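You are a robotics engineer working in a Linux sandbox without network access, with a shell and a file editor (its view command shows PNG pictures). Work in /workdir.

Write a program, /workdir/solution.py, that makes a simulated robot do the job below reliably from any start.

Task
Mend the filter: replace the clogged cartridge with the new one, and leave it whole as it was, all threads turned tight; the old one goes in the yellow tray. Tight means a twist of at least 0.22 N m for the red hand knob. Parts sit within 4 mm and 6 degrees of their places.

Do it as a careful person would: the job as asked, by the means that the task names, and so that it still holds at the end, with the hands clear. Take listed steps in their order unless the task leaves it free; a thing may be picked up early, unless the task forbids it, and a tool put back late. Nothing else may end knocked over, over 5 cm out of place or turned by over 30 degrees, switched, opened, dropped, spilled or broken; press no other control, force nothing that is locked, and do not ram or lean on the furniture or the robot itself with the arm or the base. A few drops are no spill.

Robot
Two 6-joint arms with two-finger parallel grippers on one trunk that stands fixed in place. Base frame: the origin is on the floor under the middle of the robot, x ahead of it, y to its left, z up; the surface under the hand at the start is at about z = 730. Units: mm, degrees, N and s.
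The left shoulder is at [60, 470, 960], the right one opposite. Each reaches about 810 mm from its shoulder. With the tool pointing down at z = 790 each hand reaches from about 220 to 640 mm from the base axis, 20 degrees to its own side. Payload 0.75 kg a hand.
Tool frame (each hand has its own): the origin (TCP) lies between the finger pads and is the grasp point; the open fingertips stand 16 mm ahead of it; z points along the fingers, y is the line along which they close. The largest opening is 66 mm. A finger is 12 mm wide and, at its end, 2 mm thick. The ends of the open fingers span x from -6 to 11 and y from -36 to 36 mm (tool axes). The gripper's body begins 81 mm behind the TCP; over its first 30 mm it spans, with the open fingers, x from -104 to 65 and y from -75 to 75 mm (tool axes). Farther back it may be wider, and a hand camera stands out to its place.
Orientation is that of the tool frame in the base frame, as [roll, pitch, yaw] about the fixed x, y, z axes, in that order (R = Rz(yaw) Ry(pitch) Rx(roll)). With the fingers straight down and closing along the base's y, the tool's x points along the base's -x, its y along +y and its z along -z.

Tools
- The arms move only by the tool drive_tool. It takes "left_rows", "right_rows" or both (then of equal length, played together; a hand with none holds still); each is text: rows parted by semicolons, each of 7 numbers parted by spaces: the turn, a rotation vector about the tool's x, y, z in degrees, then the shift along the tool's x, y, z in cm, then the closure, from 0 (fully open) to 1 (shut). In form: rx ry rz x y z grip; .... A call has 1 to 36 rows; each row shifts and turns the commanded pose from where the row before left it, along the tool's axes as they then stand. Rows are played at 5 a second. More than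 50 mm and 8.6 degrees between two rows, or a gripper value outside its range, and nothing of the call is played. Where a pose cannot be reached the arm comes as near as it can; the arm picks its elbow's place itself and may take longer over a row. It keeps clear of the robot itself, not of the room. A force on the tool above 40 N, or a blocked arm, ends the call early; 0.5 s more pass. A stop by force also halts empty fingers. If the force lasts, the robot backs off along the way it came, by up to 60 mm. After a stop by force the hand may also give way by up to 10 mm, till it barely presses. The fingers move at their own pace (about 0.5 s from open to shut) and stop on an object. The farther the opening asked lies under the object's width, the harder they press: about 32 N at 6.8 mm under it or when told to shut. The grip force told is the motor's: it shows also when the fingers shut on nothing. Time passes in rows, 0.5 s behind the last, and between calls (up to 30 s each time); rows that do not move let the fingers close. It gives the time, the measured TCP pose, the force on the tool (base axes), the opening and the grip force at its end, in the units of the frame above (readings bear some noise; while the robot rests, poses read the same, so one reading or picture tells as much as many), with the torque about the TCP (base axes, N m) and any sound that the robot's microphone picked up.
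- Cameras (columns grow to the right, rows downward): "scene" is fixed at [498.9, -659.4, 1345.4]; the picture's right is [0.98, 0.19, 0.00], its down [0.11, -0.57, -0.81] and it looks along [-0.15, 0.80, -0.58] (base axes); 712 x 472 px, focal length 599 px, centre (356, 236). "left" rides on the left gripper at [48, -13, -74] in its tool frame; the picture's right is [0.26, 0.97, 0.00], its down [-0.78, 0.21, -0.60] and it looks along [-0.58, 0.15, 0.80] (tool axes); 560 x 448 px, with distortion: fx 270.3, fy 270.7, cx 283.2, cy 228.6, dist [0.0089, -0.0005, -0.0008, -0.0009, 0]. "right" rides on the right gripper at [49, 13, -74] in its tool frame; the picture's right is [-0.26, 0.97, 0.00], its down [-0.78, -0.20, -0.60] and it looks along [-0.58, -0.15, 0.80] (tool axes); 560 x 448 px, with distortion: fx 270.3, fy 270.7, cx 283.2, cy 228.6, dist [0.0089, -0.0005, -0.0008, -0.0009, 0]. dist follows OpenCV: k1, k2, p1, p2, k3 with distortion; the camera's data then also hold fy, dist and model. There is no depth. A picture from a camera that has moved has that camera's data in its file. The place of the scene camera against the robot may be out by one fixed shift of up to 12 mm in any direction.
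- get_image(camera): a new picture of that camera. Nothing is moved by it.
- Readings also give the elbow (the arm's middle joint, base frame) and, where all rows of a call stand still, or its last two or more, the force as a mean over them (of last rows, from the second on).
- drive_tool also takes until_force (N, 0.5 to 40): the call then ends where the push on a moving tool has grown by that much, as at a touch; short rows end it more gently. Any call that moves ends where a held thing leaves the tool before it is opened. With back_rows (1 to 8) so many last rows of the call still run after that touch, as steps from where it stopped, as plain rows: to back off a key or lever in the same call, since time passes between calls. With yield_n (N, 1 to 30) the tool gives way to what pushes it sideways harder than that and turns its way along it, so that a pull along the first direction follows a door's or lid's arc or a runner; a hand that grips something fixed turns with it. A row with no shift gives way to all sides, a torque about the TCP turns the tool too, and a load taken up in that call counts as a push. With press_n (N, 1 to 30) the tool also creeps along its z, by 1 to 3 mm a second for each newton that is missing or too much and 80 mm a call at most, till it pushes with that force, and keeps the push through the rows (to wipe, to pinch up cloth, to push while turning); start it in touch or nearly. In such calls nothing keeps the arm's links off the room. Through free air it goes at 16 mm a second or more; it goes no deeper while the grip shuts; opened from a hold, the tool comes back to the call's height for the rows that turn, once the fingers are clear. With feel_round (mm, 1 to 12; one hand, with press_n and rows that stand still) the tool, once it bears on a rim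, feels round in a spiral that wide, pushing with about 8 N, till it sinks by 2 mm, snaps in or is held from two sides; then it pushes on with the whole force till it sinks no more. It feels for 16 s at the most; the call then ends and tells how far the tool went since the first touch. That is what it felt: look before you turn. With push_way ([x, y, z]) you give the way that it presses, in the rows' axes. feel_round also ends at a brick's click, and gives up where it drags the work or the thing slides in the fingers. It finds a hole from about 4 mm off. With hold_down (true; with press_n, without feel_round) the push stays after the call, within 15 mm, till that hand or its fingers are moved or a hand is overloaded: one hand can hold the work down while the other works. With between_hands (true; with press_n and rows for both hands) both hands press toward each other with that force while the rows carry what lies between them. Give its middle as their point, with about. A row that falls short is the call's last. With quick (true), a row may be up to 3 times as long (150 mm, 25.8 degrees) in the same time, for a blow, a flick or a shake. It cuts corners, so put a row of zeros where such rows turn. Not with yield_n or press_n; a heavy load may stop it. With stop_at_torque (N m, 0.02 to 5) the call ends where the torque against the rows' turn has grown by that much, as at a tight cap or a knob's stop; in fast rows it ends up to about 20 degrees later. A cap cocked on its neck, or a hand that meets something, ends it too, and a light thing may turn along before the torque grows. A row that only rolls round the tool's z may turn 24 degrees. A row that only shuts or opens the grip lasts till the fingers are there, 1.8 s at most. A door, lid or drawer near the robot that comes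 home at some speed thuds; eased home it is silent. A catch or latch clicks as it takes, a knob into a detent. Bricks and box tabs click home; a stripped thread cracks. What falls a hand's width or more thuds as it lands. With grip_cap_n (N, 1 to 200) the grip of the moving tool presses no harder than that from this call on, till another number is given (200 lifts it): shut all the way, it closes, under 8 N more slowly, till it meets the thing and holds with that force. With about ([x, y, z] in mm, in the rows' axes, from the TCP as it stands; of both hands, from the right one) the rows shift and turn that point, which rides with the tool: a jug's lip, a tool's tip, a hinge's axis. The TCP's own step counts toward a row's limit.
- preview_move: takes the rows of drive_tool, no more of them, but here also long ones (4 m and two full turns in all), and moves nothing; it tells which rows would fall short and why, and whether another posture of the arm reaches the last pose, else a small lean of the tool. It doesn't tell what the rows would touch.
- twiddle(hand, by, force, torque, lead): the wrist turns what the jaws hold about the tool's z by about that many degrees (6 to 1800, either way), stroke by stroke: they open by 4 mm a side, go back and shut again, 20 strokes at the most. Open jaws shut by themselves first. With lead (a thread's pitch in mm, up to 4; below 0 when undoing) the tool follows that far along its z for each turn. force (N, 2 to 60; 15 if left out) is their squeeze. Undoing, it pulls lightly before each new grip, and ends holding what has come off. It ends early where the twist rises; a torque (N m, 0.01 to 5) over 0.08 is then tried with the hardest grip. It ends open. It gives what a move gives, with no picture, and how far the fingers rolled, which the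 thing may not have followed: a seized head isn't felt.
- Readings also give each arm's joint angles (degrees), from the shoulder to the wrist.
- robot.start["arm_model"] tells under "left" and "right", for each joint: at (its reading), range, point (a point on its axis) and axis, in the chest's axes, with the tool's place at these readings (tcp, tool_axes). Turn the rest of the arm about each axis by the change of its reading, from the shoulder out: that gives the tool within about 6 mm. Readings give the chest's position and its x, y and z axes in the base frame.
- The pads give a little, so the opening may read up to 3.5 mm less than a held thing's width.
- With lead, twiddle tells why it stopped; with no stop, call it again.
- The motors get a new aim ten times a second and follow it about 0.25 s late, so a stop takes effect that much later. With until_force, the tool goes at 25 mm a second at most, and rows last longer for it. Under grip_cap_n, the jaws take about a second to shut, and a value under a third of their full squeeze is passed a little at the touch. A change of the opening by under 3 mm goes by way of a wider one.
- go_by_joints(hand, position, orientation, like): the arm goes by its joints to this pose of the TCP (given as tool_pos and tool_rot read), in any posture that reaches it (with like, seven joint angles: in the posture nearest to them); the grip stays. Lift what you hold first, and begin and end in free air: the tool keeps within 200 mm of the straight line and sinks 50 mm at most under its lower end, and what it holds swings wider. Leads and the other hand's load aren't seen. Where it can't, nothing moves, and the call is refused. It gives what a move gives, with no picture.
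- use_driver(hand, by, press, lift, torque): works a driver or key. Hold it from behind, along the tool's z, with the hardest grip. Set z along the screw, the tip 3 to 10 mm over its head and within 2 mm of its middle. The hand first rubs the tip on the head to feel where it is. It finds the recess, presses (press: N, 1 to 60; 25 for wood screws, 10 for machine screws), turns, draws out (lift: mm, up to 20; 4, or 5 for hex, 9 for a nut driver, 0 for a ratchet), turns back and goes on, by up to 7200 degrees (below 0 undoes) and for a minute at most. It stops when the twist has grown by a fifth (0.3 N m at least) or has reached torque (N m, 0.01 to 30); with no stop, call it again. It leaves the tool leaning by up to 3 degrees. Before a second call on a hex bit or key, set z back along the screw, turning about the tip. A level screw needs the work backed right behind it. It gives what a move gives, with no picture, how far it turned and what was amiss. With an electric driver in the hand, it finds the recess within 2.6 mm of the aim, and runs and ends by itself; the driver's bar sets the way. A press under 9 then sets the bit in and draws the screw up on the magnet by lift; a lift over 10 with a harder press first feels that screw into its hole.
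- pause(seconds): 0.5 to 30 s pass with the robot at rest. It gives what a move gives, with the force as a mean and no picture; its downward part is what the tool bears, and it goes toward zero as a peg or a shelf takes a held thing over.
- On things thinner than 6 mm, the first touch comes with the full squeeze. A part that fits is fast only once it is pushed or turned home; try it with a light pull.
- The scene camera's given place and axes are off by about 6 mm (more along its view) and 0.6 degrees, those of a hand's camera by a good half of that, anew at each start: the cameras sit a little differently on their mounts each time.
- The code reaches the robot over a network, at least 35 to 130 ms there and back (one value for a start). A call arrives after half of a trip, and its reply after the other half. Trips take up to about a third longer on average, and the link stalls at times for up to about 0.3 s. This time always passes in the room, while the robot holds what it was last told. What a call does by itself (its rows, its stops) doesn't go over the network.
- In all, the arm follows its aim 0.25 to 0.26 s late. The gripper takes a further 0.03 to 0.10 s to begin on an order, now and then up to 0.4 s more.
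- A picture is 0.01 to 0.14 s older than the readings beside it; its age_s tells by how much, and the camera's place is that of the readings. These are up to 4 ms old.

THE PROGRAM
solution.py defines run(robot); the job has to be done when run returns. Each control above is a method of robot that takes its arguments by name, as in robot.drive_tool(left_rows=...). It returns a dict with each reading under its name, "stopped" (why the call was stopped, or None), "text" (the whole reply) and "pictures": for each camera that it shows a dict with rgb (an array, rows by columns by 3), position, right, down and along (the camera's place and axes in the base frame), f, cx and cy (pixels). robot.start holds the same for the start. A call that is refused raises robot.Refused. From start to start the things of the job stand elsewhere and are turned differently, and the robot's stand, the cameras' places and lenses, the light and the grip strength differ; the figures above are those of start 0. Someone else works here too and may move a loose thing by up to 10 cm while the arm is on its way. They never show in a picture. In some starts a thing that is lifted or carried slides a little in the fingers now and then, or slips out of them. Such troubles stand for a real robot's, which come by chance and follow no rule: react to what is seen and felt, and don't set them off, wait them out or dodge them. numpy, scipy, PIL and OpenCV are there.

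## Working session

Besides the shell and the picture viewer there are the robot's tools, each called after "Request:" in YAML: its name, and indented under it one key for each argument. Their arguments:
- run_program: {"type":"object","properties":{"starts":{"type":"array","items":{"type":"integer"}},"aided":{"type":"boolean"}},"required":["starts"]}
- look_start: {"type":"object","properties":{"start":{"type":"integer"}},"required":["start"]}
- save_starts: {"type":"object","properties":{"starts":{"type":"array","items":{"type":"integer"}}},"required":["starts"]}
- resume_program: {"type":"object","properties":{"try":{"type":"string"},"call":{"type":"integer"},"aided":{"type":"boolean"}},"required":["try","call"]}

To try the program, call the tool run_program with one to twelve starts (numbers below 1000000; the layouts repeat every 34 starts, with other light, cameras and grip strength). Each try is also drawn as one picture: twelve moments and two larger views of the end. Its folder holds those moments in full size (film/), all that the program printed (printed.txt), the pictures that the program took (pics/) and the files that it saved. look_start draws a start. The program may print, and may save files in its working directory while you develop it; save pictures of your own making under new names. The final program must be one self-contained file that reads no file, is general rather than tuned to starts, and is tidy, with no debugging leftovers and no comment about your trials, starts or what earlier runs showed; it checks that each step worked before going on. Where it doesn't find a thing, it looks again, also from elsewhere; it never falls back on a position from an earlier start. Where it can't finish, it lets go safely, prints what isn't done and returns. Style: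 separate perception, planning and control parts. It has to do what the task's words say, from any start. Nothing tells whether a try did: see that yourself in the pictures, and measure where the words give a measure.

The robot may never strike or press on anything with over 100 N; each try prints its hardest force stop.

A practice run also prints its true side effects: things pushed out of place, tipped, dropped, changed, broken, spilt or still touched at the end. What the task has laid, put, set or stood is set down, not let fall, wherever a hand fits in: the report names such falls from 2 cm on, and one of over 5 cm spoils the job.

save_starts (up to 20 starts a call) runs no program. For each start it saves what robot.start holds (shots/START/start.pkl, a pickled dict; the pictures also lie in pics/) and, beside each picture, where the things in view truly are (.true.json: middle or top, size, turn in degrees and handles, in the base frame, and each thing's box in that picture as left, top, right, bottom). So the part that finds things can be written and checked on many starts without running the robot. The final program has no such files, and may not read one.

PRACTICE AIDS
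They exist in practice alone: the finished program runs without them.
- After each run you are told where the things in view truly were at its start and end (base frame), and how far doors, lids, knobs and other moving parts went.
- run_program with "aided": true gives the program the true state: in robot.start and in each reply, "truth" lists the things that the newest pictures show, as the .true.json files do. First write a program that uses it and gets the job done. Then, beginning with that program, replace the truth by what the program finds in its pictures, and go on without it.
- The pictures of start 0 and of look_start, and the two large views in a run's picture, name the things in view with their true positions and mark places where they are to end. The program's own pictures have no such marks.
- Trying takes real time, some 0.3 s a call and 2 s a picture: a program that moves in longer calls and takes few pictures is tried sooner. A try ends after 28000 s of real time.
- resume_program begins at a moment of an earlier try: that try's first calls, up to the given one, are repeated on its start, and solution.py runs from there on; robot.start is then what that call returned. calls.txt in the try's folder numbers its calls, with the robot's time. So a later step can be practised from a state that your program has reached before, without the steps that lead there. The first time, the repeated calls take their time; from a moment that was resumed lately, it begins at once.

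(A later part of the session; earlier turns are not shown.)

```bash
cd /workdir; cat src/a_head.py src/b_vision.py src/c_models.py
```

```text
"""Replace the clogged cartridge of the dust filter and close the filter again.

All places are given in the kit frame: its origin lies on the floor under the filter's
stud, x points across the board to the wall, y along the board to the tray, z up.
Units are mm, degrees, N and N m.
"""
from collections import namedtuple
from functools import lru_cache
from itertools import product, takewhile

import cv2
import numpy as np
from scipy.linalg import block_diag
from scipy.ndimage import gaussian_filter1d
from scipy.spatial.transform import Rotation

# ======================================================================================
# Geometry
# ======================================================================================

EX, EY, EZ = np.eye(3)
UPSIDE_DOWN = np.diag([-1.0, 1.0, -1.0])
SWIVEL, SHOULDER, ELBOW, FOREARM, WRIST, ROLL = range(6)


def vec(*values):
    return np.array(values, float)


def norm(v):
    return np.linalg.norm(v, axis=-1)


def unit(v):
    v = np.asarray(v, float)
    return v / (norm(v)[..., None] + 1e-12)


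def turn(rotvec):
    return Rotation.from_rotvec(np.asarray(rotvec, float), degrees=True).as_matrix()


def rotvec(matrix):
    return Rotation.from_matrix(matrix).as_rotvec(degrees=True)


def turn_onto(a, b):
    """The smallest rotation that takes direction a to direction b."""
    axis = np.cross(a, b)
    return turn(unit(axis) * np.degrees(np.arctan2(norm(axis), np.dot(a, b))))


def level(angle):
    """The level unit vector at this angle from x."""
    return vec(np.cos(np.radians(angle)), np.sin(np.radians(angle)), 0)


def bearing(v):
    return float(np.degrees(np.arctan2(v[1], v[0])))


def wrapped(angle, period=360):
    return (angle + period / 2) % period - period / 2


def angle_between(a, b):
    return float(np.degrees(np.arctan2(norm(np.cross(a, b)), np.dot(a, b))))


class Pose:
    """A rigid transform; `a @ b` chains two of them, `a(points)` maps points."""

    def __init__(self, p=(0, 0, 0), R=None):
        self.p = np.array(p, float)
        self.R = np.eye(3) if R is None else np.array(R, float)

    def __matmul__(self, other):
        return Pose(self.p + self.R @ other.p, self.R @ other.R)

    def __call__(self, points):
        return np.asarray(points, float) @ self.R.T + self.p

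    @property
    def axis(self):
        return self.R[:, 2]

    def inverse(self):
        return Pose(-self.R.T @ self.p, self.R.T)

    def shifted(self, step):
        return Pose(self.p + step, self.R)

    def nudged(self, twist):
        """Turned about its own origin by twist[:3] and shifted by twist[3:]."""
        return Pose(self.p + twist[3:6], turn(twist[:3]) @ self.R)

    def spun(self, angle):
        """Turned about its own z."""
        return Pose(self.p, self.R @ turn(angle * EZ))

    def twist_to(self, other):
        return np.r_[rotvec(other.R @ self.R.T), other.p - self.p]


class Kinematics:
    """One arm's six joints, from the robot's own arm model, in the base frame.

    On either arm the last joint's angle is counted so that it grows as a screw is undone.
    """

    def __init__(self, start, side):
        model = start["arm_model"][side]
        chest = Pose(start["chest position"], np.array(start["chest axes"]).T)
        tool_axes = Rotation.from_matrix(np.array(model["tool_axes"]).T).as_matrix()
        self.tool = chest @ Pose(model["tcp"], tool_axes)
        self.joints = [i for i, (lo, hi) in enumerate(model["range"]) if hi > lo]
        axes = unit(np.array(model["axis"])[self.joints] @ chest.R.T)
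        self.signs = np.r_[np.ones(ROLL), -np.sign(axes[ROLL] @ self.tool.axis)]
        self.axes = axes * self.signs[:, None]
        self.rest = self.angles(model["at"])
        self.limits = np.sort(np.array(model["range"], float)[self.joints] * self.signs[:, None])
        self.points = chest(model["point"])[self.joints]
        self.shoulder = self.points[SHOULDER]

    def angles(self, readings):
        return np.array(readings, float)[self.joints] * self.signs

    def chain(self, q):
        """The tool's pose, and each joint's axis and a point on it."""
        R, t, axes, points = np.eye(3), np.zeros(3), [], []
        for Q, axis, point in zip(turn(self.axes * (q - self.rest)[:, None]), self.axes, self.points):
            axes.append(R @ axis)
            points.append(R @ point + t)
            R, t = R @ Q, t + R @ (point - Q @ point)
        return Pose(t, R) @ self.tool, np.array(axes), np.array(points)

    def forward(self, q):
        return self.chain(q)[0]

    def velocities(self, q, point=(0, 0, 0)):
        """The tool's turn and the shift of a point in its frame for one degree of each joint."""
        pose, axes, points = self.chain(q)
        return pose, np.vstack([axes.T, np.radians(np.cross(axes, pose(point) - points)).T])

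    def inverse(self, goal, q):
        """The joint angles near q that come closest to the goal, and by how much they miss it."""
        weight, q = vec(4, 4, 4, 1, 1, 1), q.copy()
        pose, J = self.velocities(q)
        q[ROLL] += rotvec(goal.R @ (turn_onto(pose.axis, goal.axis) @ pose.R).T) @ J[:3, ROLL]
        for _ in range(40):
            pose, J = self.velocities(q)
            error, J = pose.twist_to(goal) * weight, J * weight[:, None]
            step = np.linalg.solve(J.T @ J + np.eye(6) * (0.01 + 0.01 * norm(error)), J.T @ error)
            q, before = q + step * min(1, 15 / (abs(step).max() + 1e-9)), q
            q[:ROLL] = np.clip(q[:ROLL], *self.limits[:ROLL].T)
            if abs(q - before).max() < 2e-3:
                break
        if q[WRIST] < 0:
            q[FOREARM:] = wrapped(q[FOREARM] + 180), -q[WRIST], q[ROLL] + 180
        q[ROLL] = wrapped(q[ROLL])
        return q, float(norm(error))


# ======================================================================================
# Perception: pictures, model edges and fitting
# ======================================================================================

COLOURS = {
    "board": (122, 141, 127), "wood": (195, 176, 138), "wall": (186, 187, 173),
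    "label": (225, 230, 225), "pot": (62, 80, 125), "tray": (225, 220, 65),
    "knob": (205, 75, 70), "cap": (65, 130, 195), "black": (40, 40, 38),
    "neck": (62, 60, 58), "brass": (200, 160, 50), "steel": (170, 170, 165),
    "paper": (150, 140, 120),
}


def tone(rgb):
    """Colour as (damped brightness, capped redness, blueness), little changed by light and glare."""
    red, green, blue = np.moveaxis(np.log(np.asarray(rgb, np.float32) + 10), -1, 0)
    return np.stack([0.35 * green, np.minimum(red - green, 0.65), blue - green], -1)


TONES = {name: tone(rgb) for name, rgb in COLOURS.items()}
TONES[None] = np.full(3, np.nan, np.float32)


def sample(image, pixels):
    pixels = pixels.astype(np.float32)
    return cv2.remap(image, pixels[..., 0], pixels[..., 1], cv2.INTER_LINEAR, borderMode=cv2.BORDER_REPLICATE)


class Picture:
    """One picture with its lens; `camera` is the camera's pose as far as it is known."""

    def __init__(self, data, gain=1.0):
        self.rgb = np.asarray(data["rgb"], np.float32) * np.float32(gain)
        self.size = vec(*self.rgb.shape[1::-1])
        self.focal = vec(data["f"], data.get("fy", data["f"]))
        self.centre = vec(data["cx"], data["cy"]) - 0.5
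        self.dist = np.array(data.get("dist", np.zeros(5)), float)
        axes = np.column_stack([data["right"], data["down"], data["along"]])
        self.told = Pose(data["position"], Rotation.from_matrix(axes).as_matrix())
        self.camera = self.told
        self.tones = tone(cv2.GaussianBlur(self.rgb, (0, 0), 1.0))
        self.covered = np.zeros(self.rgb.shape[:2], np.uint8)

    def pixels(self, seen):
        """Where points that are given in the camera's frame show."""
        depth = np.maximum(seen[..., 2], 1e-3)
        x, y = seen[..., 0] / depth, seen[..., 1] / depth
        k1, k2, p1, p2 = self.dist[:4]
        r2 = np.minimum(x * x + y * y, 6)
        radial = 1 + r2 * (k1 + k2 * r2)
        bent = np.stack([x * radial + 2 * p1 * x * y + p2 * (r2 + 2 * x * x),
                         y * radial + 2 * p2 * x * y + p1 * (r2 + 2 * y * y)], -1)
        return bent * self.focal + self.centre

    def project(self, points):
        return self.pixels(self.camera.inverse()(points))

    def shows(self, pixels, margin=3):
        inside = ((pixels > margin) & (pixels < self.size - 1 - margin)).all(-1)
        index = np.where(inside[..., None], pixels, 0).round().astype(int)
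        return inside & (self.covered[index[..., 1], index[..., 0]] == 0)

    def hull(self, seen):
        """The outline of a body, given by points in the camera's frame."""
        return cv2.convexHull(np.clip(self.pixels(seen), -3000, 3000).astype(np.int32))

    def cover(self, seen, rim=4):
        """Leaves out the part of the picture that this body hides."""
        hull = self.hull(seen)
        cv2.fillConvexPoly(self.covered, hull, 1)
        cv2.polylines(self.covered, [hull], True, 1, 2 * rim)

    def rays(self, pixels):
        K = np.array([[self.focal[0], 0, self.centre[0]], [0, self.focal[1], self.centre[1]], [0, 0, 1]])
        flat = cv2.undistortPoints(np.asarray(pixels, float).reshape(-1, 1, 2), K, self.dist)[:, 0]
        return np.column_stack([flat, np.ones(len(flat))]) @ self.camera.R.T

    def on_level(self, pixels, z):
        """The points at height z that show at these pixels."""
        rays = self.rays(pixels)
        return self.camera.p + rays * ((z - self.camera.p[2]) / np.minimum(rays[:, 2:], -1e-3))


class Edges:
    """Points on a model's edges: tangent, the way to the inner side, and both sides' tones."""

    def __init__(self, points=(), tangents=EX, inward=EY, inner=None, outer=None):
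        self.points = np.asarray(points, float).reshape(-1, 3)
        parts = [TONES[t] if t is None or isinstance(t, str) else t for t in (inner, outer)]
        self.tangents, self.inward, self.inner, self.outer = (
            np.broadcast_to(part, self.points.shape) for part in (tangents, inward, *parts))

    def _parts(self):
        return self.points, self.tangents, self.inward, self.inner, self.outer

    def __len__(self):
        return len(self.points)

    def __getitem__(self, chosen):
        return Edges(*(part[chosen] for part in self._parts()))

    def __add__(self, other):
        return Edges(*(np.vstack(pair) for pair in zip(self._parts(), other._parts())))

    def placed(self, pose):
        return Edges(pose(self.points), self.tangents @ pose.R.T, self.inward @ pose.R.T, self.inner, self.outer)


def line_edge(a, b, inward, inner, outer, count):
    a, b = np.asarray(a, float), np.asarray(b, float)
    share = (np.arange(count)[:, None] + 0.5) / count
    return Edges(a + share * (b - a), unit(b - a), np.asarray(inward, float), inner, outer)


def behind_cylinder(points, eye, foot, radius, height):
    """Which points an upright cylinder hides from the eye."""
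    way = eye - points
    rise = np.where(abs(way[:, 2]) < 1e-6, 1e-6, way[:, 2])
    span = np.sort(np.clip([(foot[2] + h - points[:, 2]) / rise for h in (0, height)], 0, 1), axis=0)
    offset = points[:, :2] - foot[:2]
    nearest = np.clip(-(offset * way[:, :2]).sum(1) / ((way[:, :2] ** 2).sum(1) + 1e-9), *span)
    return (norm(offset + nearest[:, None] * way[:, :2]) < radius) & (span[1] > span[0])


def edge_frames(picture, edges, to_camera):
    """Each edge point's pixel, its outward normal and tangent there, and whether it is in view."""
    seen = to_camera(edges.points)
    at = picture.pixels(seen)
    along = unit(picture.pixels(to_camera(edges.points + 0.3 * edges.tangents)) - at)
    normal = np.column_stack([-along[:, 1], along[:, 0]])
    inward = picture.pixels(to_camera(edges.points + 0.3 * edges.inward)) - at
    normal *= np.where((normal * inward).sum(1) > 0, -1, 1)[:, None]
    return at, normal, along, (seen[:, 2] > 15) & picture.shows(at)


def edge_score(a, b, inner, outer):
    """How well tones a and b fit the two sides of an edge; an unknown outer side is any other tone."""
    least = np.where(np.isnan(outer[..., 0]), 0.26, 0.12)
    outer = np.where(np.isnan(outer), b, outer)
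    step = inner - outer
    size = np.maximum(norm(step), least)
    strength = ((a - b) * step).sum(-1) / size ** 2
    astray = norm(a - b - strength[..., None] * step) / size
    misfit = np.maximum(norm(a - inner), norm(b - outer)) / (0.17 + 0.25 * size)
    return np.clip(strength, 0, 1.2) * np.exp(-0.5 * ((astray / 0.6) ** 2 + misfit ** 2))


def find_edges(picture, at, normal, along, inner, outer, reach):
    """Searches along each normal; gives the edge's offset in pixels and how well it fits."""
    gap = 4
    steps = np.arange(-reach - 3, reach + 3.01, 0.5)
    line = at[:, None] + steps[:, None] * normal[:, None]
    profile = sum(sample(picture.rgb, line + k * along[:, None]) for k in (-1.2, 0, 1.2)) / 3
    tones = tone(profile)
    score = edge_score(tones[:, :-2 * gap], tones[:, 2 * gap:], inner[:, None], outer[:, None])
    best = (score * np.exp(-0.5 * (steps[gap:-gap] / (1.5 * reach)) ** 2)).argmax(1)
    rows = np.arange(len(at))
    contrast = profile[rows, best] - profile[rows, best + 2 * gap]
    slope = -gaussian_filter1d((profile * contrast[:, None]).sum(2), 1.6, axis=1, order=1, mode="nearest")
    near = abs(np.arange(len(steps)) - (best + gap)[:, None]) <= gap
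    peak = np.clip(np.where(near, slope, -np.inf).argmax(1), 1, len(steps) - 2)
    before, top, after = (slope[rows, peak + k] for k in (-1, 0, 1))
    fine = np.clip(0.5 * (before - after) / np.minimum(before - 2 * top + after, -1e-9), -1, 1)
    return steps[peak] + 0.5 * fine, score[rows, best] * (top >= before) * (top >= after)


class Estimate:
    """A pose with the covariance of its turn and shift."""

    def __init__(self, pose, covariance):
        self.pose, self.covariance = pose, covariance


class Match:
    """How many of a model's edge points were looked for in a picture, and how many agree."""

    def __init__(self, count, tried):
        self.count, self.tried, self.share = count, tried, count / max(tried, 1)


def spread(*deviations):
    return np.diag(np.square(np.array(deviations, float)))


SEARCH_STAGES = ((18, 6), (12, 4), (8, 2), (5, 1), (3, 0.6), (2, 0.4))     # reach and tolerance in pixels


GLARE = 0.15        # the weight of an outline that is found too far in, where glare hides a glossy part's rim

Pairs = namedtuple("Pairs", "points found normals glossy tried")


def fit_poses(picture, priors, views, reach=12):
    """Refines several estimates together by one picture; gives them and a Match for each view.

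    A view is (model, place): model(eye) gives the edges that show from a point in the model's
    frame, and place(*poses) maps that frame into the camera's.
    """
    prior = block_diag(*(np.linalg.inv(estimate.covariance) for estimate in priors))
    twist = np.zeros(len(prior))

    def poses(guess):
        return [estimate.pose.nudged(part) for estimate, part in zip(priors, guess.reshape(-1, 6))]

    def misses(guess):
        moved = poses(guess)
        return [((picture.pixels(place(*moved)(pair.points)) - pair.found) * pair.normals).sum(1)
                for (_, place), pair in zip(views, pairs)]

    for search, tolerance in (stage for stage in SEARCH_STAGES if stage[0] <= reach):
        pairs = [pair_edges(picture, model, place(*poses(twist)), search) for model, place in views]
        miss = np.concatenate(misses(twist))
        J = np.column_stack([(np.concatenate(misses(twist + 1e-3 * e)) - miss) / 1e-3 for e in np.eye(len(twist))])
        glossy = np.concatenate([pair.glossy for pair in pairs])
        for _ in range(4):
            weight = np.where(glossy & (miss > 0.3), GLARE, 1) / (1 + (miss / tolerance) ** 2)
            information = J.T @ (weight[:, None] * J) + prior
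            step = -np.linalg.solve(information, J.T @ (weight * miss) + prior @ twist)
            twist, miss = twist + step, miss + J @ step
    covariance = np.linalg.inv(information)
    estimates = [Estimate(pose, covariance[6 * k:6 * k + 6, 6 * k:6 * k + 6]) for k, pose in enumerate(poses(twist))]
    matches = []
    for miss, (_, place), pair in zip(misses(twist), views, pairs):
        tolerance = np.maximum(0.8, 0.5 * picture.focal[0] / place(*poses(twist))(pair.points)[:, 2])
        matches.append(Match(int((abs(miss - 0.5 * tolerance * pair.glossy) < tolerance).sum()), pair.tried))
    return estimates, matches


def pair_edges(picture, model, to_camera, reach):
    """A model's points, the pixels where their edges were found, the normals there, and how many should show."""
    edges = model(to_camera.inverse().p)
    at, normal, along, shown = edge_frames(picture, edges, to_camera)
    edges, at, normal, along = edges[shown], at[shown], normal[shown], along[shown]
    if not len(edges):
        return Pairs(edges.points, at, normal, np.zeros(0, bool), 0)
    offset, score = find_edges(picture, at, normal, along, edges.inner, edges.outer, reach)
    good = score > 0.2
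    glossy, ragged = ((edges.inner == TONES[colour]).all(1) for colour in ("knob", "paper"))
    return Pairs(edges.points[good], (at + offset[:, None] * normal)[good], normal[good], glossy[good], (~ragged).sum())


def rate_guesses(picture, model, places, gap=4):
    """How well a model's edges agree with the picture at each of many similar places in the camera's frame."""
    middle = places[len(places) // 2]
    edges = model(middle.inverse().p)
    if not len(edges):
        return np.zeros(len(places))
    normal = edge_frames(picture, edges, middle)[1]
    seen = np.array([place(edges.points) for place in places])
    at = picture.pixels(seen)
    score = edge_score(sample(picture.tones, at - gap * normal), sample(picture.tones, at + gap * normal),
                       edges.inner, edges.outer)
    return (score * (seen[..., 2] > 15) * picture.shows(at)).sum(1)


def fit_pose(picture, model, place, covariance, guesses, reach=8, gap=4):
    """Takes the best of the guesses at one pose and refines it; gives an Estimate and a Match."""
    best = rate_guesses(picture, model, [place(guess) for guess in guesses], gap).argmax() if len(guesses) > 1 else 0
    estimates, matches = fit_poses(picture, [Estimate(guesses[best], covariance)], [(model, place)], reach)
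    return estimates[0], matches[0]


def grid(*spans):
    """All combinations of offsets; each span is (largest offset, step). The middle row is zero."""
    axes = [np.arange(-(reach // step), reach // step + 1) * step for reach, step in spans]
    return np.stack(np.meshgrid(*axes, indexing="ij"), -1).reshape(-1, len(spans))


# ======================================================================================
# Perception: what the things look like
# ======================================================================================

BENCH_Z, BOARD_Z = 730.0, 742.0
BENCH_EDGE_X, BENCH_END, WALL_X = -209.0, 445.0, 225.3
BOARD = (-124.0, 104.0, 314.0)          # the green mat: near x, far x, half length
LABEL = (-121.5, -107.0, 75.0)          # the white label, likewise
PLATE = (55.0, 60.0, 10.0)              # the pot's foot plate: half widths, height
FULL_OPENING = 66.0

# dent: the depth between five lobes. bevel: by how much a smaller top face is narrower and higher.
Drum = namedtuple("Drum", "radius low high colour dent bevel", defaults=(0.0, None))


def drum_rings(drum, count=60):
    """Points round each of a drum's rims, the lowest rim first."""
    angle = np.linspace(0, 2 * np.pi, count, endpoint=False)
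    radius = drum.radius - drum.dent * (1 - np.cos(5 * angle)) / 2
    ring = radius[:, None] * np.column_stack([np.cos(angle), np.sin(angle), 0 * angle])
    rings = [ring + drum.low * EZ, ring + drum.high * EZ]
    if drum.bevel:
        rings.append(ring * (1 - drum.bevel[0] / drum.radius) + (drum.high + drum.bevel[1]) * EZ)
    return rings


def drum_edges(drum, eye):
    """A drum's outline as seen from the eye."""
    rings = drum_rings(drum)
    tangents = unit(np.roll(rings[0], -1, 0) - np.roll(rings[0], 1, 0))
    outward = np.cross(tangents, EZ)
    slopes = [outward, *(unit(upper - lower) for lower, upper in zip(rings, rings[1:])), -outward]
    edges = Edges()
    for ring, below, above in zip(rings, slopes, slopes[1:]):
        below_shows, above_shows = ((np.cross(tangents, slope) * (eye - ring)).sum(1) > 0 for slope in (below, above))
        rim = Edges(ring, tangents, np.where(above_shows[:, None], above, -below), drum.colour, None)
        edges += rim[below_shows != above_shows]
    if drum.colour != "paper" and not drum.dent and drum.high - drum.low > 8 and norm(eye[:2]) > drum.radius:
        for side in (-1, 1):
            out = level(bearing(eye) + side * np.degrees(np.arccos(drum.radius / norm(eye[:2]))))
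            foot = drum.radius * out
            edges += line_edge(foot + (drum.low + 1) * EZ, foot + (drum.high - 1) * EZ, -out, drum.colour, None, 6)
    return edges


def stack_edges(drums, eye):
    """The outlines of a stack of drums, without what the drums hide, or all but hide, of each other."""
    edges = Edges()
    for drum in drums:
        if drum.colour:
            own = drum_edges(drum, eye)
            for other in drums:
                if other is not drum:
                    radius = other.radius + 0.03 * np.maximum(0, abs(own.points[:, 2] - other.low) - 20)
                    own = own[~behind_cylinder(own.points, eye, other.low * EZ, radius, other.high - other.low)]
            edges += own
    return edges


def board_edges(eye):
    """The edges of the fixed things: the mat, its label and the foot of the wall."""
    near, far, end = BOARD
    z = BOARD_Z
    edges = line_edge((far, -end, z), (far, end, z), -EX, "board", "wood", 90)
    edges += line_edge((WALL_X, -450, BENCH_Z), (WALL_X, 450, BENCH_Z), -EX, "wood", "wall", 70)
    edges += line_edge((BENCH_EDGE_X, -400, BENCH_Z), (BENCH_EDGE_X, 400, BENCH_Z), EX, "wood", None, 60)
    for x, inward in zip(LABEL[:2], (EX, -EX)):
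        edges += line_edge((x, -LABEL[2], z), (x, LABEL[2], z), inward, "label", "board", 25)
    for side in (-1, 1):
        edges += line_edge((near, side * 85, z), (near, side * end, z), EX, "board", "wood", 35)
        edges += line_edge((near, side * end, z), (far, side * end, z), -side * EY, "board", "wood", 40)
        y = side * LABEL[2]
        edges += line_edge((LABEL[0] + 2, y, z), (LABEL[1] - 2, y, z), -side * EY, "label", "board", 6)
    return edges[~behind_cylinder(edges.points, eye, vec(0, 0, 750), 51, 108)]


def pot_edges(eye):
    """The edges of the pot's foot plate, in the pot's frame."""
    edges = Edges()
    for side in (-1, 1):
        for out, across, reach, half in ((side * EX, EY, *PLATE[:2]), (side * EY, EX, *PLATE[1::-1])):
            middle = out * reach + EZ * (2 if eye @ out > reach else PLATE[2])
            edges += line_edge(middle - (half - 4) * across, middle + (half - 4) * across, -out, "pot", "board", 26)
    return edges[~behind_cylinder(edges.points, eye, 8 * EZ, 51, 108)]


def finger_corners(side, opening, back):
    """Where a finger's two long outline edges are, this far back from its tip, in the tool frame."""
    y, z = opening / 2, 14.95 - back
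    return (vec(-0.74 - 0.350 * back, side * (y - 0.08 + 0.095 * back), z),
            vec(8.83 + 0.211 * back, side * (y + 2.47 + 0.402 * back), z))


def finger_edges(eye):
    """The outline of the open fingers in the hand's camera."""
    edges = Edges()
    for side in (-1, 1):
        far, near = zip(*(finger_corners(side, FULL_OPENING, back) for back in (3, 30, 50)))
        edges += line_edge((0.3, side * 33, 14.95), (7.8, side * 33, 14.95), -EZ, "black", None, 10)
        edges += line_edge(far[0], far[2], EX, "black", None, 22)
        edges += line_edge(near[0], near[1], -EX, "black", None, 20)
    return edges
```

```bash
cd /workdir; cat src/d_scene.py src/f_control.py
```

```text
# ======================================================================================
# Perception: where the things are
# ======================================================================================

STUD_TOP, NIPPLE_Z = 142.0, 33.0        # above the pot's foot
POT_BODY = (50.0, 63.0)                 # radius, height
NIPPLE_END = 69.0                       # from the pot's axis, along y
TRAY = (85.0, 60.0, 30.0)               # half widths, height
TRAY_Y, TRAY_FLOOR = 245.0, 746.0


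class Trouble(Exception):
    """A step did not work."""


class Part:
    """A round part. Its frame has the origin in the middle of its foot and z along its axis.

    bulk: cylinders on its foot that hold it, each as radius and height, the widest first.
    seat: the foot's height above the pot's foot when it is fitted. bore: the height at which
    it meets the stud's tip. grip: the height of the grasp point. lean: how the fingers lean on
    it. rests: the ways in which it can lie, each as its tilt and the height of its origin.
    """

    def __init__(self, name, drums, bulk, seat=0, bore=0, grip=0, lean=0, rests=(), reversible=False):
        self.name, self.drums, self.rests, self.reversible = name, drums, rests, reversible
        self.seat, self.bore, self.grip, self.lean = seat, bore, grip, lean
        self.bulk, self.radius, self.height = bulk, bulk[0][0], bulk[-1][1]
        self.head = drums[-1]
        self.width = 2 * self.head.radius - self.head.dent - 1
        self.pose = None
        self.fitted = False

    def edges(self, eye):
        return stack_edges(self.drums, eye)

    def hull(self):
        return np.vstack([ring for drum in self.drums for ring in drum_rings(drum, 20)])

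    @property
    def upright(self):
        return angle_between(self.pose.axis, EZ) < 15

    @property
    def middle(self):
        return self.pose(self.height / 2 * EZ)

    @property
    def step(self):
        """The turn from one even grasp on its lobes to the next, or 0 where any grasp will do."""
        return 36 if self.head.dent and self.upright else 0

    def end_for_end(self, pose):
        return pose @ Pose(self.height * EZ, UPSIDE_DOWN)


def make_cartridge(name):
    drums = [Drum(27, 0, 4.5, "cap"), Drum(23.5, 4.5, 80.5, "paper"), Drum(27, 80.5, 85, "cap")]
    return Part(name, drums, [(27, 85)], seat=20, grip=71, lean=-12, rests=[(0, 0), (90, 26.5)], reversible=True)


def make_hood():
    drums = [Drum(20, 57.7, 77, "neck")]
    return Part("hood", drums, [(49, 40), (40, 52), (30, 57), (20, 77)], seat=54, bore=57, grip=76, lean=-12, rests=[(0, 0), (90, 48)])


def make_knob():
    drums = [Drum(8, 0.3, 9, "brass"), Drum(20.1, 10, 21, "knob", 3.25, (3, 3))]
    return Part("knob", drums, [(20, 24)], seat=131, grip=20, rests=[(0, 0), (45, 5.7), (90, 16.5), (180, 24)])


def stud_edges(eye):
    """The outline of the stud's tip against the hood's neck, in the hood's frame."""
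    edges = drum_edges(Drum(4, 78, 87, "steel", 0, (1, 1)), eye)
    return Edges(edges.points, edges.tangents, edges.inward, "steel", "neck")[edges.points[:, 2] > 78.5]


def likeness(tones, colour, tolerance=0.2):
    return np.exp(-0.5 * (norm(tones - TONES[colour]) / tolerance) ** 2)


def on_board(points, margin=0.0):
    x, y = points[..., 0], points[..., 1]
    return (x > BOARD[0] + margin) & (x < BOARD[1] - margin) & (abs(y) < BOARD[2] - margin)


def in_tray(points, tray, margin=0.0):
    return (abs(tray.inverse()(points)[..., :2]) < np.array(TRAY[:2]) - margin).all(-1)


def locate_kit(pictures):
    """The kit's origin in the base frame, roughly: where the colours of mat, bench and tray fit best."""
    names = ("board", "wood", "tray", "wall")
    points = np.column_stack([grid((200, 25), (400, 25)), np.full(17 * 33, BOARD_Z)])
    points = points[(norm(points[:, :2]) > 100) & (points[:, 0] > -180)]
    expected = np.where(in_tray(points, Pose(TRAY_Y * EY)), 2, np.where(on_board(points), 0, 1))
    points = np.vstack([points, [(WALL_X, y, BENCH_Z + 40) for y in range(-400, 401, 25)]])
    expected = np.r_[expected, np.full(33, 3)]
    origins = np.column_stack([grid((200, 10), (350, 10)) + (450, 0), np.zeros(41 * 71)])
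    total = np.zeros(len(origins))
    for picture in pictures:
        alike = np.array([likeness(picture.tones, name) for name in names])
        kinds = np.where(alike.max(0) > 0.3, alike.argmax(0), -1)
        at = picture.project(origins[:, None] + points)
        shown = picture.shows(at)
        index = np.where(shown[..., None], at, 0).astype(int)
        kind = kinds[index[..., 1], index[..., 0]]
        total += (np.where(kind == expected, np.where(expected == 1, 0.5, 1), -1) * (kind >= 0) * shown).sum(1)
    return origins[total.argmax()]


class Scene:
    """What is known of the things on the bench, in the kit frame."""

    def __init__(self):
        self.pot = Pose(BOARD_Z * EZ)
        self.tray = Pose(vec(0, TRAY_Y, BOARD_Z))
        self.stud_play = np.zeros(3)        # from the fitted hood's axis to the stud's
        self.stand = None                   # the upper front edge of the robot's own base plate
        self.old, self.new = make_cartridge("old cartridge"), make_cartridge("new cartridge")
        self.hood, self.knob = make_hood(), make_knob()
        self.parts = [self.old, self.new, self.hood, self.knob]
        for part in (self.old, self.hood, self.knob):
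            part.pose, part.fitted = self.on_stud(part.seat), True

    def on_stud(self, height):
        return Pose(self.pot.p + height * EZ)

    def over_stud(self, pose):
        return norm((pose.p - self.pot.p)[:2]) < 20

    def rise(self, part, pose=None):
        """How far a part on the stud is above its seat."""
        return (pose or part.pose).p[2] - self.pot.p[2] - part.seat

    def move_pot(self, pose):
        for part in self.parts:
            if part.fitted:
                part.pose = part.pose.shifted(pose.p - self.pot.p)
        self.pot = pose

    def floor(self, points):
        """The height of what a thing stands on there."""
        return np.where(in_tray(points, self.tray), TRAY_FLOOR, np.where(on_board(points), BOARD_Z, BENCH_Z))

    def track(self, picture, part, pose):
        """Looks for a resting part close to this pose; gives its pose and the Match."""
        upright = angle_between(pose.axis, EZ) < 15
        spins = range(-36, 36, 12) if part.head.dent else [0]
        if upright:
            pose = Pose(pose.p, turn_onto(pose.axis, EZ) @ pose.R)

        def model(eye):
            edges = part.edges(eye)
            return edges[~behind_cylinder(pose(edges.points), picture.camera.p, self.pot.p, *POT_BODY)]

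        covariances = [spread(0.2, 0.2, 10, 6, 6, 3 if part.fitted else 1)] * upright + [spread(6, 6, 10, 6, 6, 4)]
        guesses = [pose.spun(spin).shifted((*step, 0)) for spin in spins for step in grid((6, 2), (6, 2))]
        best = None
        for covariance in covariances:
            estimate, match = fit_pose(picture, model, picture.camera.inverse().__matmul__, covariance, guesses, 8, 3)
            if best is None or match.share > best[1].share + 0.15:
                best = estimate.pose, match
            if match.share > 0.72:
                break
        return best

    def blob_poses(self, picture, part):
        """Poses in which the part could rest so that its head shows as one of the picture's coloured patches."""
        mask = ((likeness(picture.tones, part.head.colour, 0.24) > 0.5) & (picture.covered == 0)).astype(np.uint8)
        for other in self.parts:
            if other is not part and other.pose is not None and other.head.colour == part.head.colour:
                cv2.fillConvexPoly(mask, picture.hull((picture.camera.inverse() @ other.pose)(other.hull())), 0)
        mask = cv2.morphologyEx(mask, cv2.MORPH_OPEN, np.ones((3, 3), np.uint8))
        _, _, stats, centres = cv2.connectedComponentsWithStats(mask)
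        largest = [k for k in np.argsort(-stats[:, 4])[:7] if k and stats[k, 4] > 50]
        head = (part.head.low + part.head.high) / 2 * EZ
        to_camera = picture.camera.inverse()
        for centre, (tilt, height) in ((centres[k], rest) for k in largest for rest in part.rests):
            groups = []
            for heading in range(0, 360, 15) if tilt % 180 else [0]:
                R = turn(heading * EZ) @ turn(tilt * EY)
                rise = height + (R @ head)[2]
                floor = self.floor(picture.on_level([centre], BOARD_Z + rise)[0])
                spot = picture.on_level([centre], floor + rise)[0]
                if BENCH_EDGE_X < spot[0] < WALL_X and abs(spot[1]) < 480 and norm(spot[:2] - self.pot.p[:2]) > 50:
                    groups.append([Pose(spot - R @ head + (*step, 0), R) for step in grid((12, 4), (12, 4))])
            rates = [rate_guesses(picture, part.edges, [to_camera @ pose for pose in group], 3) for group in groups]
            for k in np.argsort([-rate.max() for rate in rates])[:2]:
                yield groups[k][rates[k].argmax()]

    def follow(self, picture, part, guesses=()):
        """Looks for a part at the guesses and where it was; notes its pose and tells whether it was found."""
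        for guess in filter(None, [*guesses, part.pose]):
            pose, match = self.track(picture, part, guess)
            if match.count >= 22 and match.share > 0.6:
                part.pose, part.fitted = pose, self.over_stud(pose)
                return True
        return False

    def find(self, picture, part):
        """Like follow, but also looks on the stud and then anywhere in the picture.

        Of a toppled part with two like ends, the foot is taken to be the end nearer to where it fell from.
        """
        if self.follow(picture, part):
            return True
        if part.pose and self.over_stud(part.pose):
            self.find_pot(picture)
            if self.follow(picture, part, [self.on_stud(part.seat), self.on_stud(part.seat + 7)]):
                return True
        others = [other.middle for other in self.parts if other is not part and other.pose]
        found = [self.track(picture, part, guess) for guess in self.blob_poses(picture, part)]
        found = [(match.count * match.share, pose) for pose, match in found if match.count >= 30 and match.share > 0.6
                 and all(norm(pose(part.height / 2 * EZ) - other) > 35 for other in others)]
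        if not found:
            return False
        before = part.pose
        part.pose, part.fitted = max(found, key=lambda entry: entry[0])[1], False
        if part.reversible and not part.upright:
            top = before.axis if before and abs(before.axis[2]) < 0.5 else part.middle - (before or self.pot).p
            if top[:2] @ part.pose.axis[:2] < 0:
                part.pose = part.end_for_end(part.pose)
        return True

    def find_stud(self, picture):
        """Where the stud's foot seems to be from this camera: by the fitted hood if it shows, else by the pot."""
        if self.hood.fitted:
            neck, match = self.track(picture, self.hood, self.hood.pose)
            if match.count >= 22 and match.share > 0.7:
                place = picture.camera.inverse().__matmul__
                stud, match = fit_pose(picture, stud_edges, place, spread(.01, .01, .01, 1, 1, .1), [neck], 3)
                if match.count >= 25 and norm(stud.pose.p - neck.p) < 1.5:
                    self.stud_play = stud.pose.p - neck.p
                return Pose((*(neck.p + self.stud_play)[:2], BOARD_Z))
        return self.on_stud(0)

    def find_pot(self, picture):
        """Looks for the pot's plate near its last place, then farther off; tells whether it was found."""
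        place = picture.camera.inverse().__matmul__
        for reach, step, yaws in ((12, 2, (6, 3)), (108, 6, (30, 6))):
            guesses = [self.pot.spun(yaw).shifted((x, y, 0)) for x, y, yaw in grid((reach, step), (reach, step), yaws)]
            pot, match = fit_pose(picture, pot_edges, place, spread(.01, .01, 5, 6, 6, .01), guesses, 8)
            if match.count >= 25 and match.share > 0.6:
                self.move_pot(pot.pose)
                return True
        return False

    def find_tray(self, picture):
        """Lays the tray's outline over the yellow in the picture; tells whether enough of it shows."""
        cell = 6
        spots = np.column_stack([grid((240, cell), (300, cell)) + (0, 200), np.full(81 * 101, BOARD_Z + TRAY[2] / 2)])
        seen = picture.camera.inverse()(spots).reshape(81, 101, 3)
        at = picture.pixels(seen)
        yellow = likeness(sample(picture.tones, at), "tray", 0.3) > 0.4
        votes = (np.where(yellow, 1, -1) * picture.shows(at) * (seen[..., 2] > 15)).astype(np.float32).ravel()
        present = votes[in_tray(spots, self.tray)].sum()
        best = present + 0.15 * abs(present), self.tray
        window = np.column_stack([grid((108, cell), (108, cell)), np.zeros(37 * 37)])
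        for yaw in range(-90, 90, 6):
            outline = in_tray(window, Pose().spun(yaw)).reshape(37, 37).astype(np.float32)
            score = cv2.filter2D(votes.reshape(81, 101), -1, outline, borderType=cv2.BORDER_CONSTANT).ravel()
            if score.max() > best[0]:
                best = score.max(), Pose((*spots[score.argmax(), :2], BOARD_Z)).spun(yaw)
        shows = best[0] * cell ** 2 > 0.4 * 4 * TRAY[0] * TRAY[1]
        if shows:
            self.tray = best[1]
        return shows


class HandCamera:
    """A hand's camera: measures how it sits on the hand, where the hand is and how a part sits in the fingers."""

    def __init__(self, mount):
        self.told_mount = self.mount = mount
        self.finger_count = 0
        self.gain = np.ones(3)

    def prepare(self, data, opening):
        """The picture with its colours evened out and the fingers left out."""
        picture = Picture(data, self.gain)
        if opening > FULL_OPENING - 0.5 and self.finger_count < 100:
            guesses = [self.told_mount.shifted(step) for step in grid((8, 2), (6, 2), (8, 2))]
            estimate, match = fit_pose(picture, finger_edges, Pose.inverse, spread(.25, .25, .25, 5, 5, 5), guesses, 18, 5)
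            if match.count > max(self.finger_count, 60):
                self.mount, self.finger_count = estimate.pose, match.count
        for side in (-1, 1):
            corners = [*finger_corners(side, opening, 0), *finger_corners(side, opening, 62), finger_corners(side, opening, 78)[0]]
            picture.cover(self.mount.inverse()(corners))
        return picture

    def measure_hold(self, picture, part, hold):
        """The held part's pose in the tool frame, or None; leaves the part out of the picture."""
        pivot = Pose(hold.inverse().p * EZ)
        to_camera, grasp = self.mount.inverse(), hold @ pivot
        covariance = spread(1, 3, 10, 3, 1.5, 3)

        def place(pose):
            return to_camera @ pose @ pivot.inverse()

        spins = range(-36, 36, 12) if part.head.dent else [0]
        for guesses in ([grasp], [grasp.spun(spin).nudged(vec(0, tilt, 0, x, 0, z))
                                  for spin in spins for tilt, x, z in grid((20, 5), (8, 2), (12, 3))]):
            estimate, match = fit_pose(picture, part.edges, place, covariance, guesses, 12, 5)
            if match.count >= 20 and match.share > 0.6:
                picture.cover(place(estimate.pose)(part.hull()))
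                return estimate.pose @ pivot.inverse()
        picture.cover(place(grasp)(part.hull()))
        return None

    def locate(self, picture, tool, pot):
        """Refines the estimates of the tool and the pot; gives them and the Matches of board and pot."""
        def to_camera(pose, *_):
            return (pose @ self.mount).inverse()

        def all_edges(eye):
            return board_edges(eye) + pot_edges(pot.pose.inverse()(eye)).placed(pot.pose)

        doubt = np.sqrt(np.diag(tool.covariance)[:3].max() + np.diag(tool.covariance)[3:].max() / 25)
        if doubt > 0.8:
            axes, span = (tool.pose @ self.mount).R, min(3 * doubt, 12)
            guesses = [tool.pose.nudged(np.r_[axes @ step, 0, 0, 0]) for step in grid((span, 1), (span, 1), (min(span, 6), 2))]
            tool = Estimate(guesses[rate_guesses(picture, all_edges, [to_camera(g) for g in guesses]).argmax()], tool.covariance)
        views = [(board_edges, to_camera), (pot_edges, lambda hand, pose: to_camera(hand) @ pose)]
        return fit_poses(picture, [tool, pot], views, 18 if doubt > 3 else 12 if doubt > 0.8 else 8)

    def balance(self, picture):
        """Sets the colour gain by the green mat."""
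        at = picture.project(np.column_stack([grid((90, 15), (300, 20)), np.full(13 * 31, BOARD_Z)]))
        at = at[picture.shows(at)][None]
        if at.size:
            colours = sample(picture.rgb, at)[0][likeness(sample(picture.tones, at)[0], "board") > 0.4]
            if len(colours) > 40:
                self.gain = self.gain * (np.array(COLOURS["board"]) / np.median(colours, axis=0)) ** 0.7


# ======================================================================================
# Control: one arm
# ======================================================================================

JOINT_SAG = vec(0, -0.9, 0.2, 0, -0.2, 0)             # how far a joint at rest trails its aim
JOINT_SLACK = vec(0.1, 1.05, 0.36, 0.1, 0.17, 0.15)   # how much farther when it has to move
JOINT_DOUBT, TOOL_DOUBT = spread(1.5, 2, 3, 3.5, 3.5, 3.5), 6.0
KIT_DOUBT = spread(0.4, 0.4, 0.4, 15, 15, 2)
FIRM_GRIP, LIGHT_GRIP = 32, 14          # a light grip lets the turning knob wobble, so the pot is not rocked
SQUEEZE = 11                            # the firm grip needs an opening this far under a part's width


class Slipped(Trouble):
    """The held part has left the fingers."""


class Arm:
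    """Moves one hand to poses in the kit frame.

    Each joint's reading is off by a fixed angle, and the hand beyond that by a slowly changing
    turn and shift; every picture of the hand's camera refines both. Sag and friction are
    learnt and made up joint by joint.
    """

    def __init__(self, robot, side, scene):
        self.robot, self.side, self.scene = robot, side, scene
        self.kinematics = Kinematics(robot.start, side)
        self.sag, self.slack = JOINT_SAG.copy(), JOINT_SLACK.copy()
        self.opening = FULL_OPENING
        self.part = self.hold = None
        self._take(robot.start)
        self.place_kit(Pose())
        self.aim = self.looked_from = self.joints
        self.camera = HandCamera(self.read.inverse() @ Picture(robot.start["pictures"][side]).told)

    def place_kit(self, kit):
        """Takes the kit frame to be roughly at this pose in the base frame."""
        shifts = self.kinematics.velocities(self.joints)[1][3:] / TOOL_DOUBT
        self.kit, self.offsets, self.error = kit, np.zeros(6), np.zeros(6)
        self.covariance = block_diag(np.linalg.inv(np.linalg.inv(JOINT_DOUBT) + shifts.T @ shifts), KIT_DOUBT)

    def _take(self, reply):
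        def reading(name):
            return np.array(reply[f"{self.side}_{name}"], float)

        self.read = Pose(reading("tool_pos"), Rotation.from_euler("xyz", reading("tool_rot"), degrees=True).as_matrix())
        self.joints, _ = self.kinematics.inverse(self.read, self.kinematics.angles(reading("joint angles")))
        self.width, self.force, self.torque = float(reading("width")), reading("force"), reading("torque")

    def pose_at(self, q):
        """The tool's true pose in the kit frame at these readings."""
        return (self.kit.inverse() @ self.kinematics.forward(q + self.offsets)).nudged(self.error)

    def in_base(self, pose):
        return self.kit @ pose.nudged(-self.error)

    @property
    def pose(self):
        return self.pose_at(self.joints)

    @property
    def held_pose(self):
        return self.pose @ self.hold

    @property
    def twist(self):
        """The torque that the held thing sets against being screwed in."""
        return float(-self.torque @ self.read.axis)

    def solve(self, pose, seed=None):
        """The joint angles for a pose and their miss; given a seed, the last joint stays on its side."""
        q, miss = self.kinematics.inverse(self.in_base(pose), (self.joints if seed is None else seed) + self.offsets)
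        q -= self.offsets
        if seed is not None:
            q[ROLL] = seed[ROLL] + wrapped(q[ROLL] - seed[ROLL])
        q[ROLL] = np.clip(q[ROLL], -FULL_ROLL, FULL_ROLL)
        return q, miss

    def _play(self, steps, grip=FIRM_GRIP, **options):
        """Plays rows, each a turn and a shift in mm along the tool's axes; tells whether they all ran."""
        closure = 1 - self.opening / FULL_OPENING
        for first in range(0, len(steps), 36):
            rows = "; ".join(" ".join(f"{value:.4f}" for value in (*step[:3], *(step[3:] / 10), closure))
                             for step in steps[first:first + 36])
            reply = self.robot.drive_tool(**{f"{self.side}_rows": rows}, grip_cap_n=grip, **options)
            self._take(reply)
            if reply["stopped"]:
                self.aim = self.joints
            elif "out of reach" in reply["text"]:
                self.aim = self.joints + self.sag
            if self.part and (self.width < self.opening + 3 or "left the tool" in reply["text"]):
                part, self.part = self.part, None
                part.pose = part.pose if part.fitted else self.pose @ self.hold
                raise Slipped(f"the {part.name} slipped out of the fingers")
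            if reply["stopped"]:
                return False
        return True

    def _steps(self, aims):
        """The rows that lead through the joint aims."""
        steps = []
        for aim in aims:
            a, b = self.kinematics.forward(self.aim), self.kinematics.forward(aim)
            twist = a.twist_to(b)
            count = int(max(norm(twist[3:]) / 48, norm(twist[:3]) / 8.4)) + 1
            poses = [a.nudged(twist * k / count) for k in range(count + 1)]
            steps += [np.r_[rotvec(c.R.T @ d.R), c.R.T @ (d.p - c.p)] for c, d in zip(poses, poses[1:])]
            self.aim = aim
        return steps

    def follow(self, path, free=True, **options):
        """Drives through a list of joint angles. A free move ends with the joints eased off."""
        start, reached, way, aims = self.joints, self.joints, np.zeros(6), []
        for q in path:
            moves = abs(q - reached) > 0.04
            way, reached = np.where(moves, np.sign(q - reached), way), np.where(moves, q, reached)
            aims.append(np.where(way != 0, reached + self.sag + way * self.slack, self.aim))
        aims += [aims[-1]] * 2 + [aims[-1] - way * self.slack] * free
        done = self._play(self._steps(aims), **options)
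        if done and free:
            miss, far = (self.joints - reached) * abs(way), abs(reached - start) > 3
            self.sag = self.sag - np.where(far, 0.7, 0.45) * miss
            change = -np.where(far, 0.1, 0.2) * way * np.clip(miss, -0.6, 0.6)
            self.slack = np.clip(self.slack + change, 0.3 * JOINT_SLACK, 2.5 * JOINT_SLACK)
        return done

    def ease_off(self):
        """Ends any push or pull."""
        self._play(self._steps([self.joints + self.sag]))

    def travel(self, goal):
        if not self.follow(route(self.scene, self, goal)):
            raise Trouble("the arm was stopped on its way")

    def move(self, goal, speed=20, **options):
        return self.follow(straight_path(self, goal, speed), **options)

    def settle(self, goal, point=(0, 0, 0), across=0.8, height=2.5):
        """Closes in on a nearby pose; the last millimetres of a point of the tool are left to the wrist."""
        for _ in range(6):
            off, q = goal(point) - self.pose(point), self.joints.copy()
            if norm(off[:2]) > 3 or abs(off[2]) > height or norm(self.pose.twist_to(goal)[:3]) > 1.2:
                q = self.solve(goal, q)[0]
            elif norm(off[:2]) > across:
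                q[FOREARM:ROLL] += np.linalg.solve(self.kinematics.velocities(q, point)[1][3:5, FOREARM:ROLL], off[:2])
            else:
                break
            self.follow([q])

    def lifted(self, height, q=None):
        """The joint angles with the hand lifted by the shoulder alone, which keeps its aim best."""
        q = (self.joints if q is None else q).copy()
        q[SHOULDER] += height / self.kinematics.velocities(q)[1][5, SHOULDER]
        return q

    def above(self, goal, height):
        return self.pose_at(self.lifted(height, self.solve(goal, self.joints)[0]))

    def lift(self, height, **options):
        count = int(abs(height) / 4) + 1
        return self.follow([self.lifted(height * (k + 1) / count) for k in range(count)], **options)

    def roll_to(self, angle, speed=23, **options):
        """Turns the last joint alone, `speed` degrees a row."""
        way = angle - self.aim[ROLL]
        count = int(abs(way) / speed) + 1
        self.aim = np.r_[self.aim[:ROLL], angle]
        return self._play([vec(0, 0, -way / count, 0, 0, 0)] * count + [np.zeros(6)], **options)

    def open(self, width=FULL_OPENING):
        if self.part:
            self.part.pose = self.held_pose
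        self.part, self.opening = None, width
        if abs(self.width - width) > 1:
            self._play([np.zeros(6)] * 2)

    def grip(self, part):
        """Shuts the fingers on a part that lies between them; tells whether they met it."""
        self.opening = part.width - SQUEEZE
        self._play([np.zeros(6)] * 3)
        if abs(self.width - part.width) > 5:
            return False
        hold = self.pose.inverse() @ part.pose
        pivot = hold.inverse().p * EZ
        centred = Pose(hold(pivot) * (1, 0, 1), turn_onto(hold.axis, unit(hold.axis * (1, 0, 1))) @ hold.R)
        self.part, self.hold = part, centred @ Pose(-pivot)
        return True

    def look(self, data=None):
        """Takes a picture, and corrects by it the poses of the hand, the pot and the held part."""
        picture = self.camera.prepare(data or self.robot.get_image(camera=self.side)["pictures"][self.side], self.width)
        if self.part:
            self.hold = self.camera.measure_hold(picture, self.part, self.hold) or self.hold
        drift = norm((self.joints - self.looked_from)[:ROLL]) / 20 + abs(self.joints - self.looked_from)[ROLL] / 400
        covariance = self.covariance + spread(*[0] * 6, *[0.06 + 0.3 * drift] * 3, *[0.2 + 1.0 * drift] * 3)
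        effect = np.hstack([self.kinematics.velocities(self.joints + self.offsets)[1], np.eye(6)])
        prior = Estimate(self.pose, effect @ covariance @ effect.T)
        pot = Estimate(self.scene.pot, spread(0.01, 0.01, 1.5, 0.8, 0.8, 0.01))
        (tool, pot), (board, plate) = self.camera.locate(picture, prior, pot)
        picture.located = board.count + plate.count >= 28 and board.share > 0.35
        picture.board, picture.plate = board, plate
        if picture.located:
            gain = covariance @ effect.T @ np.linalg.inv(prior.covariance)
            self.offsets = self.offsets + gain[:6] @ prior.pose.twist_to(tool.pose)
            self.error = self.error + self.pose.twist_to(tool.pose)
            self.covariance = covariance - gain @ (prior.covariance - tool.covariance) @ gain.T
            self.looked_from = self.joints
            if plate.count >= 12:
                self.scene.move_pot(pot.pose)
        picture.camera = self.pose @ self.camera.mount
        if picture.located:
            self.camera.balance(picture)
        return picture
```

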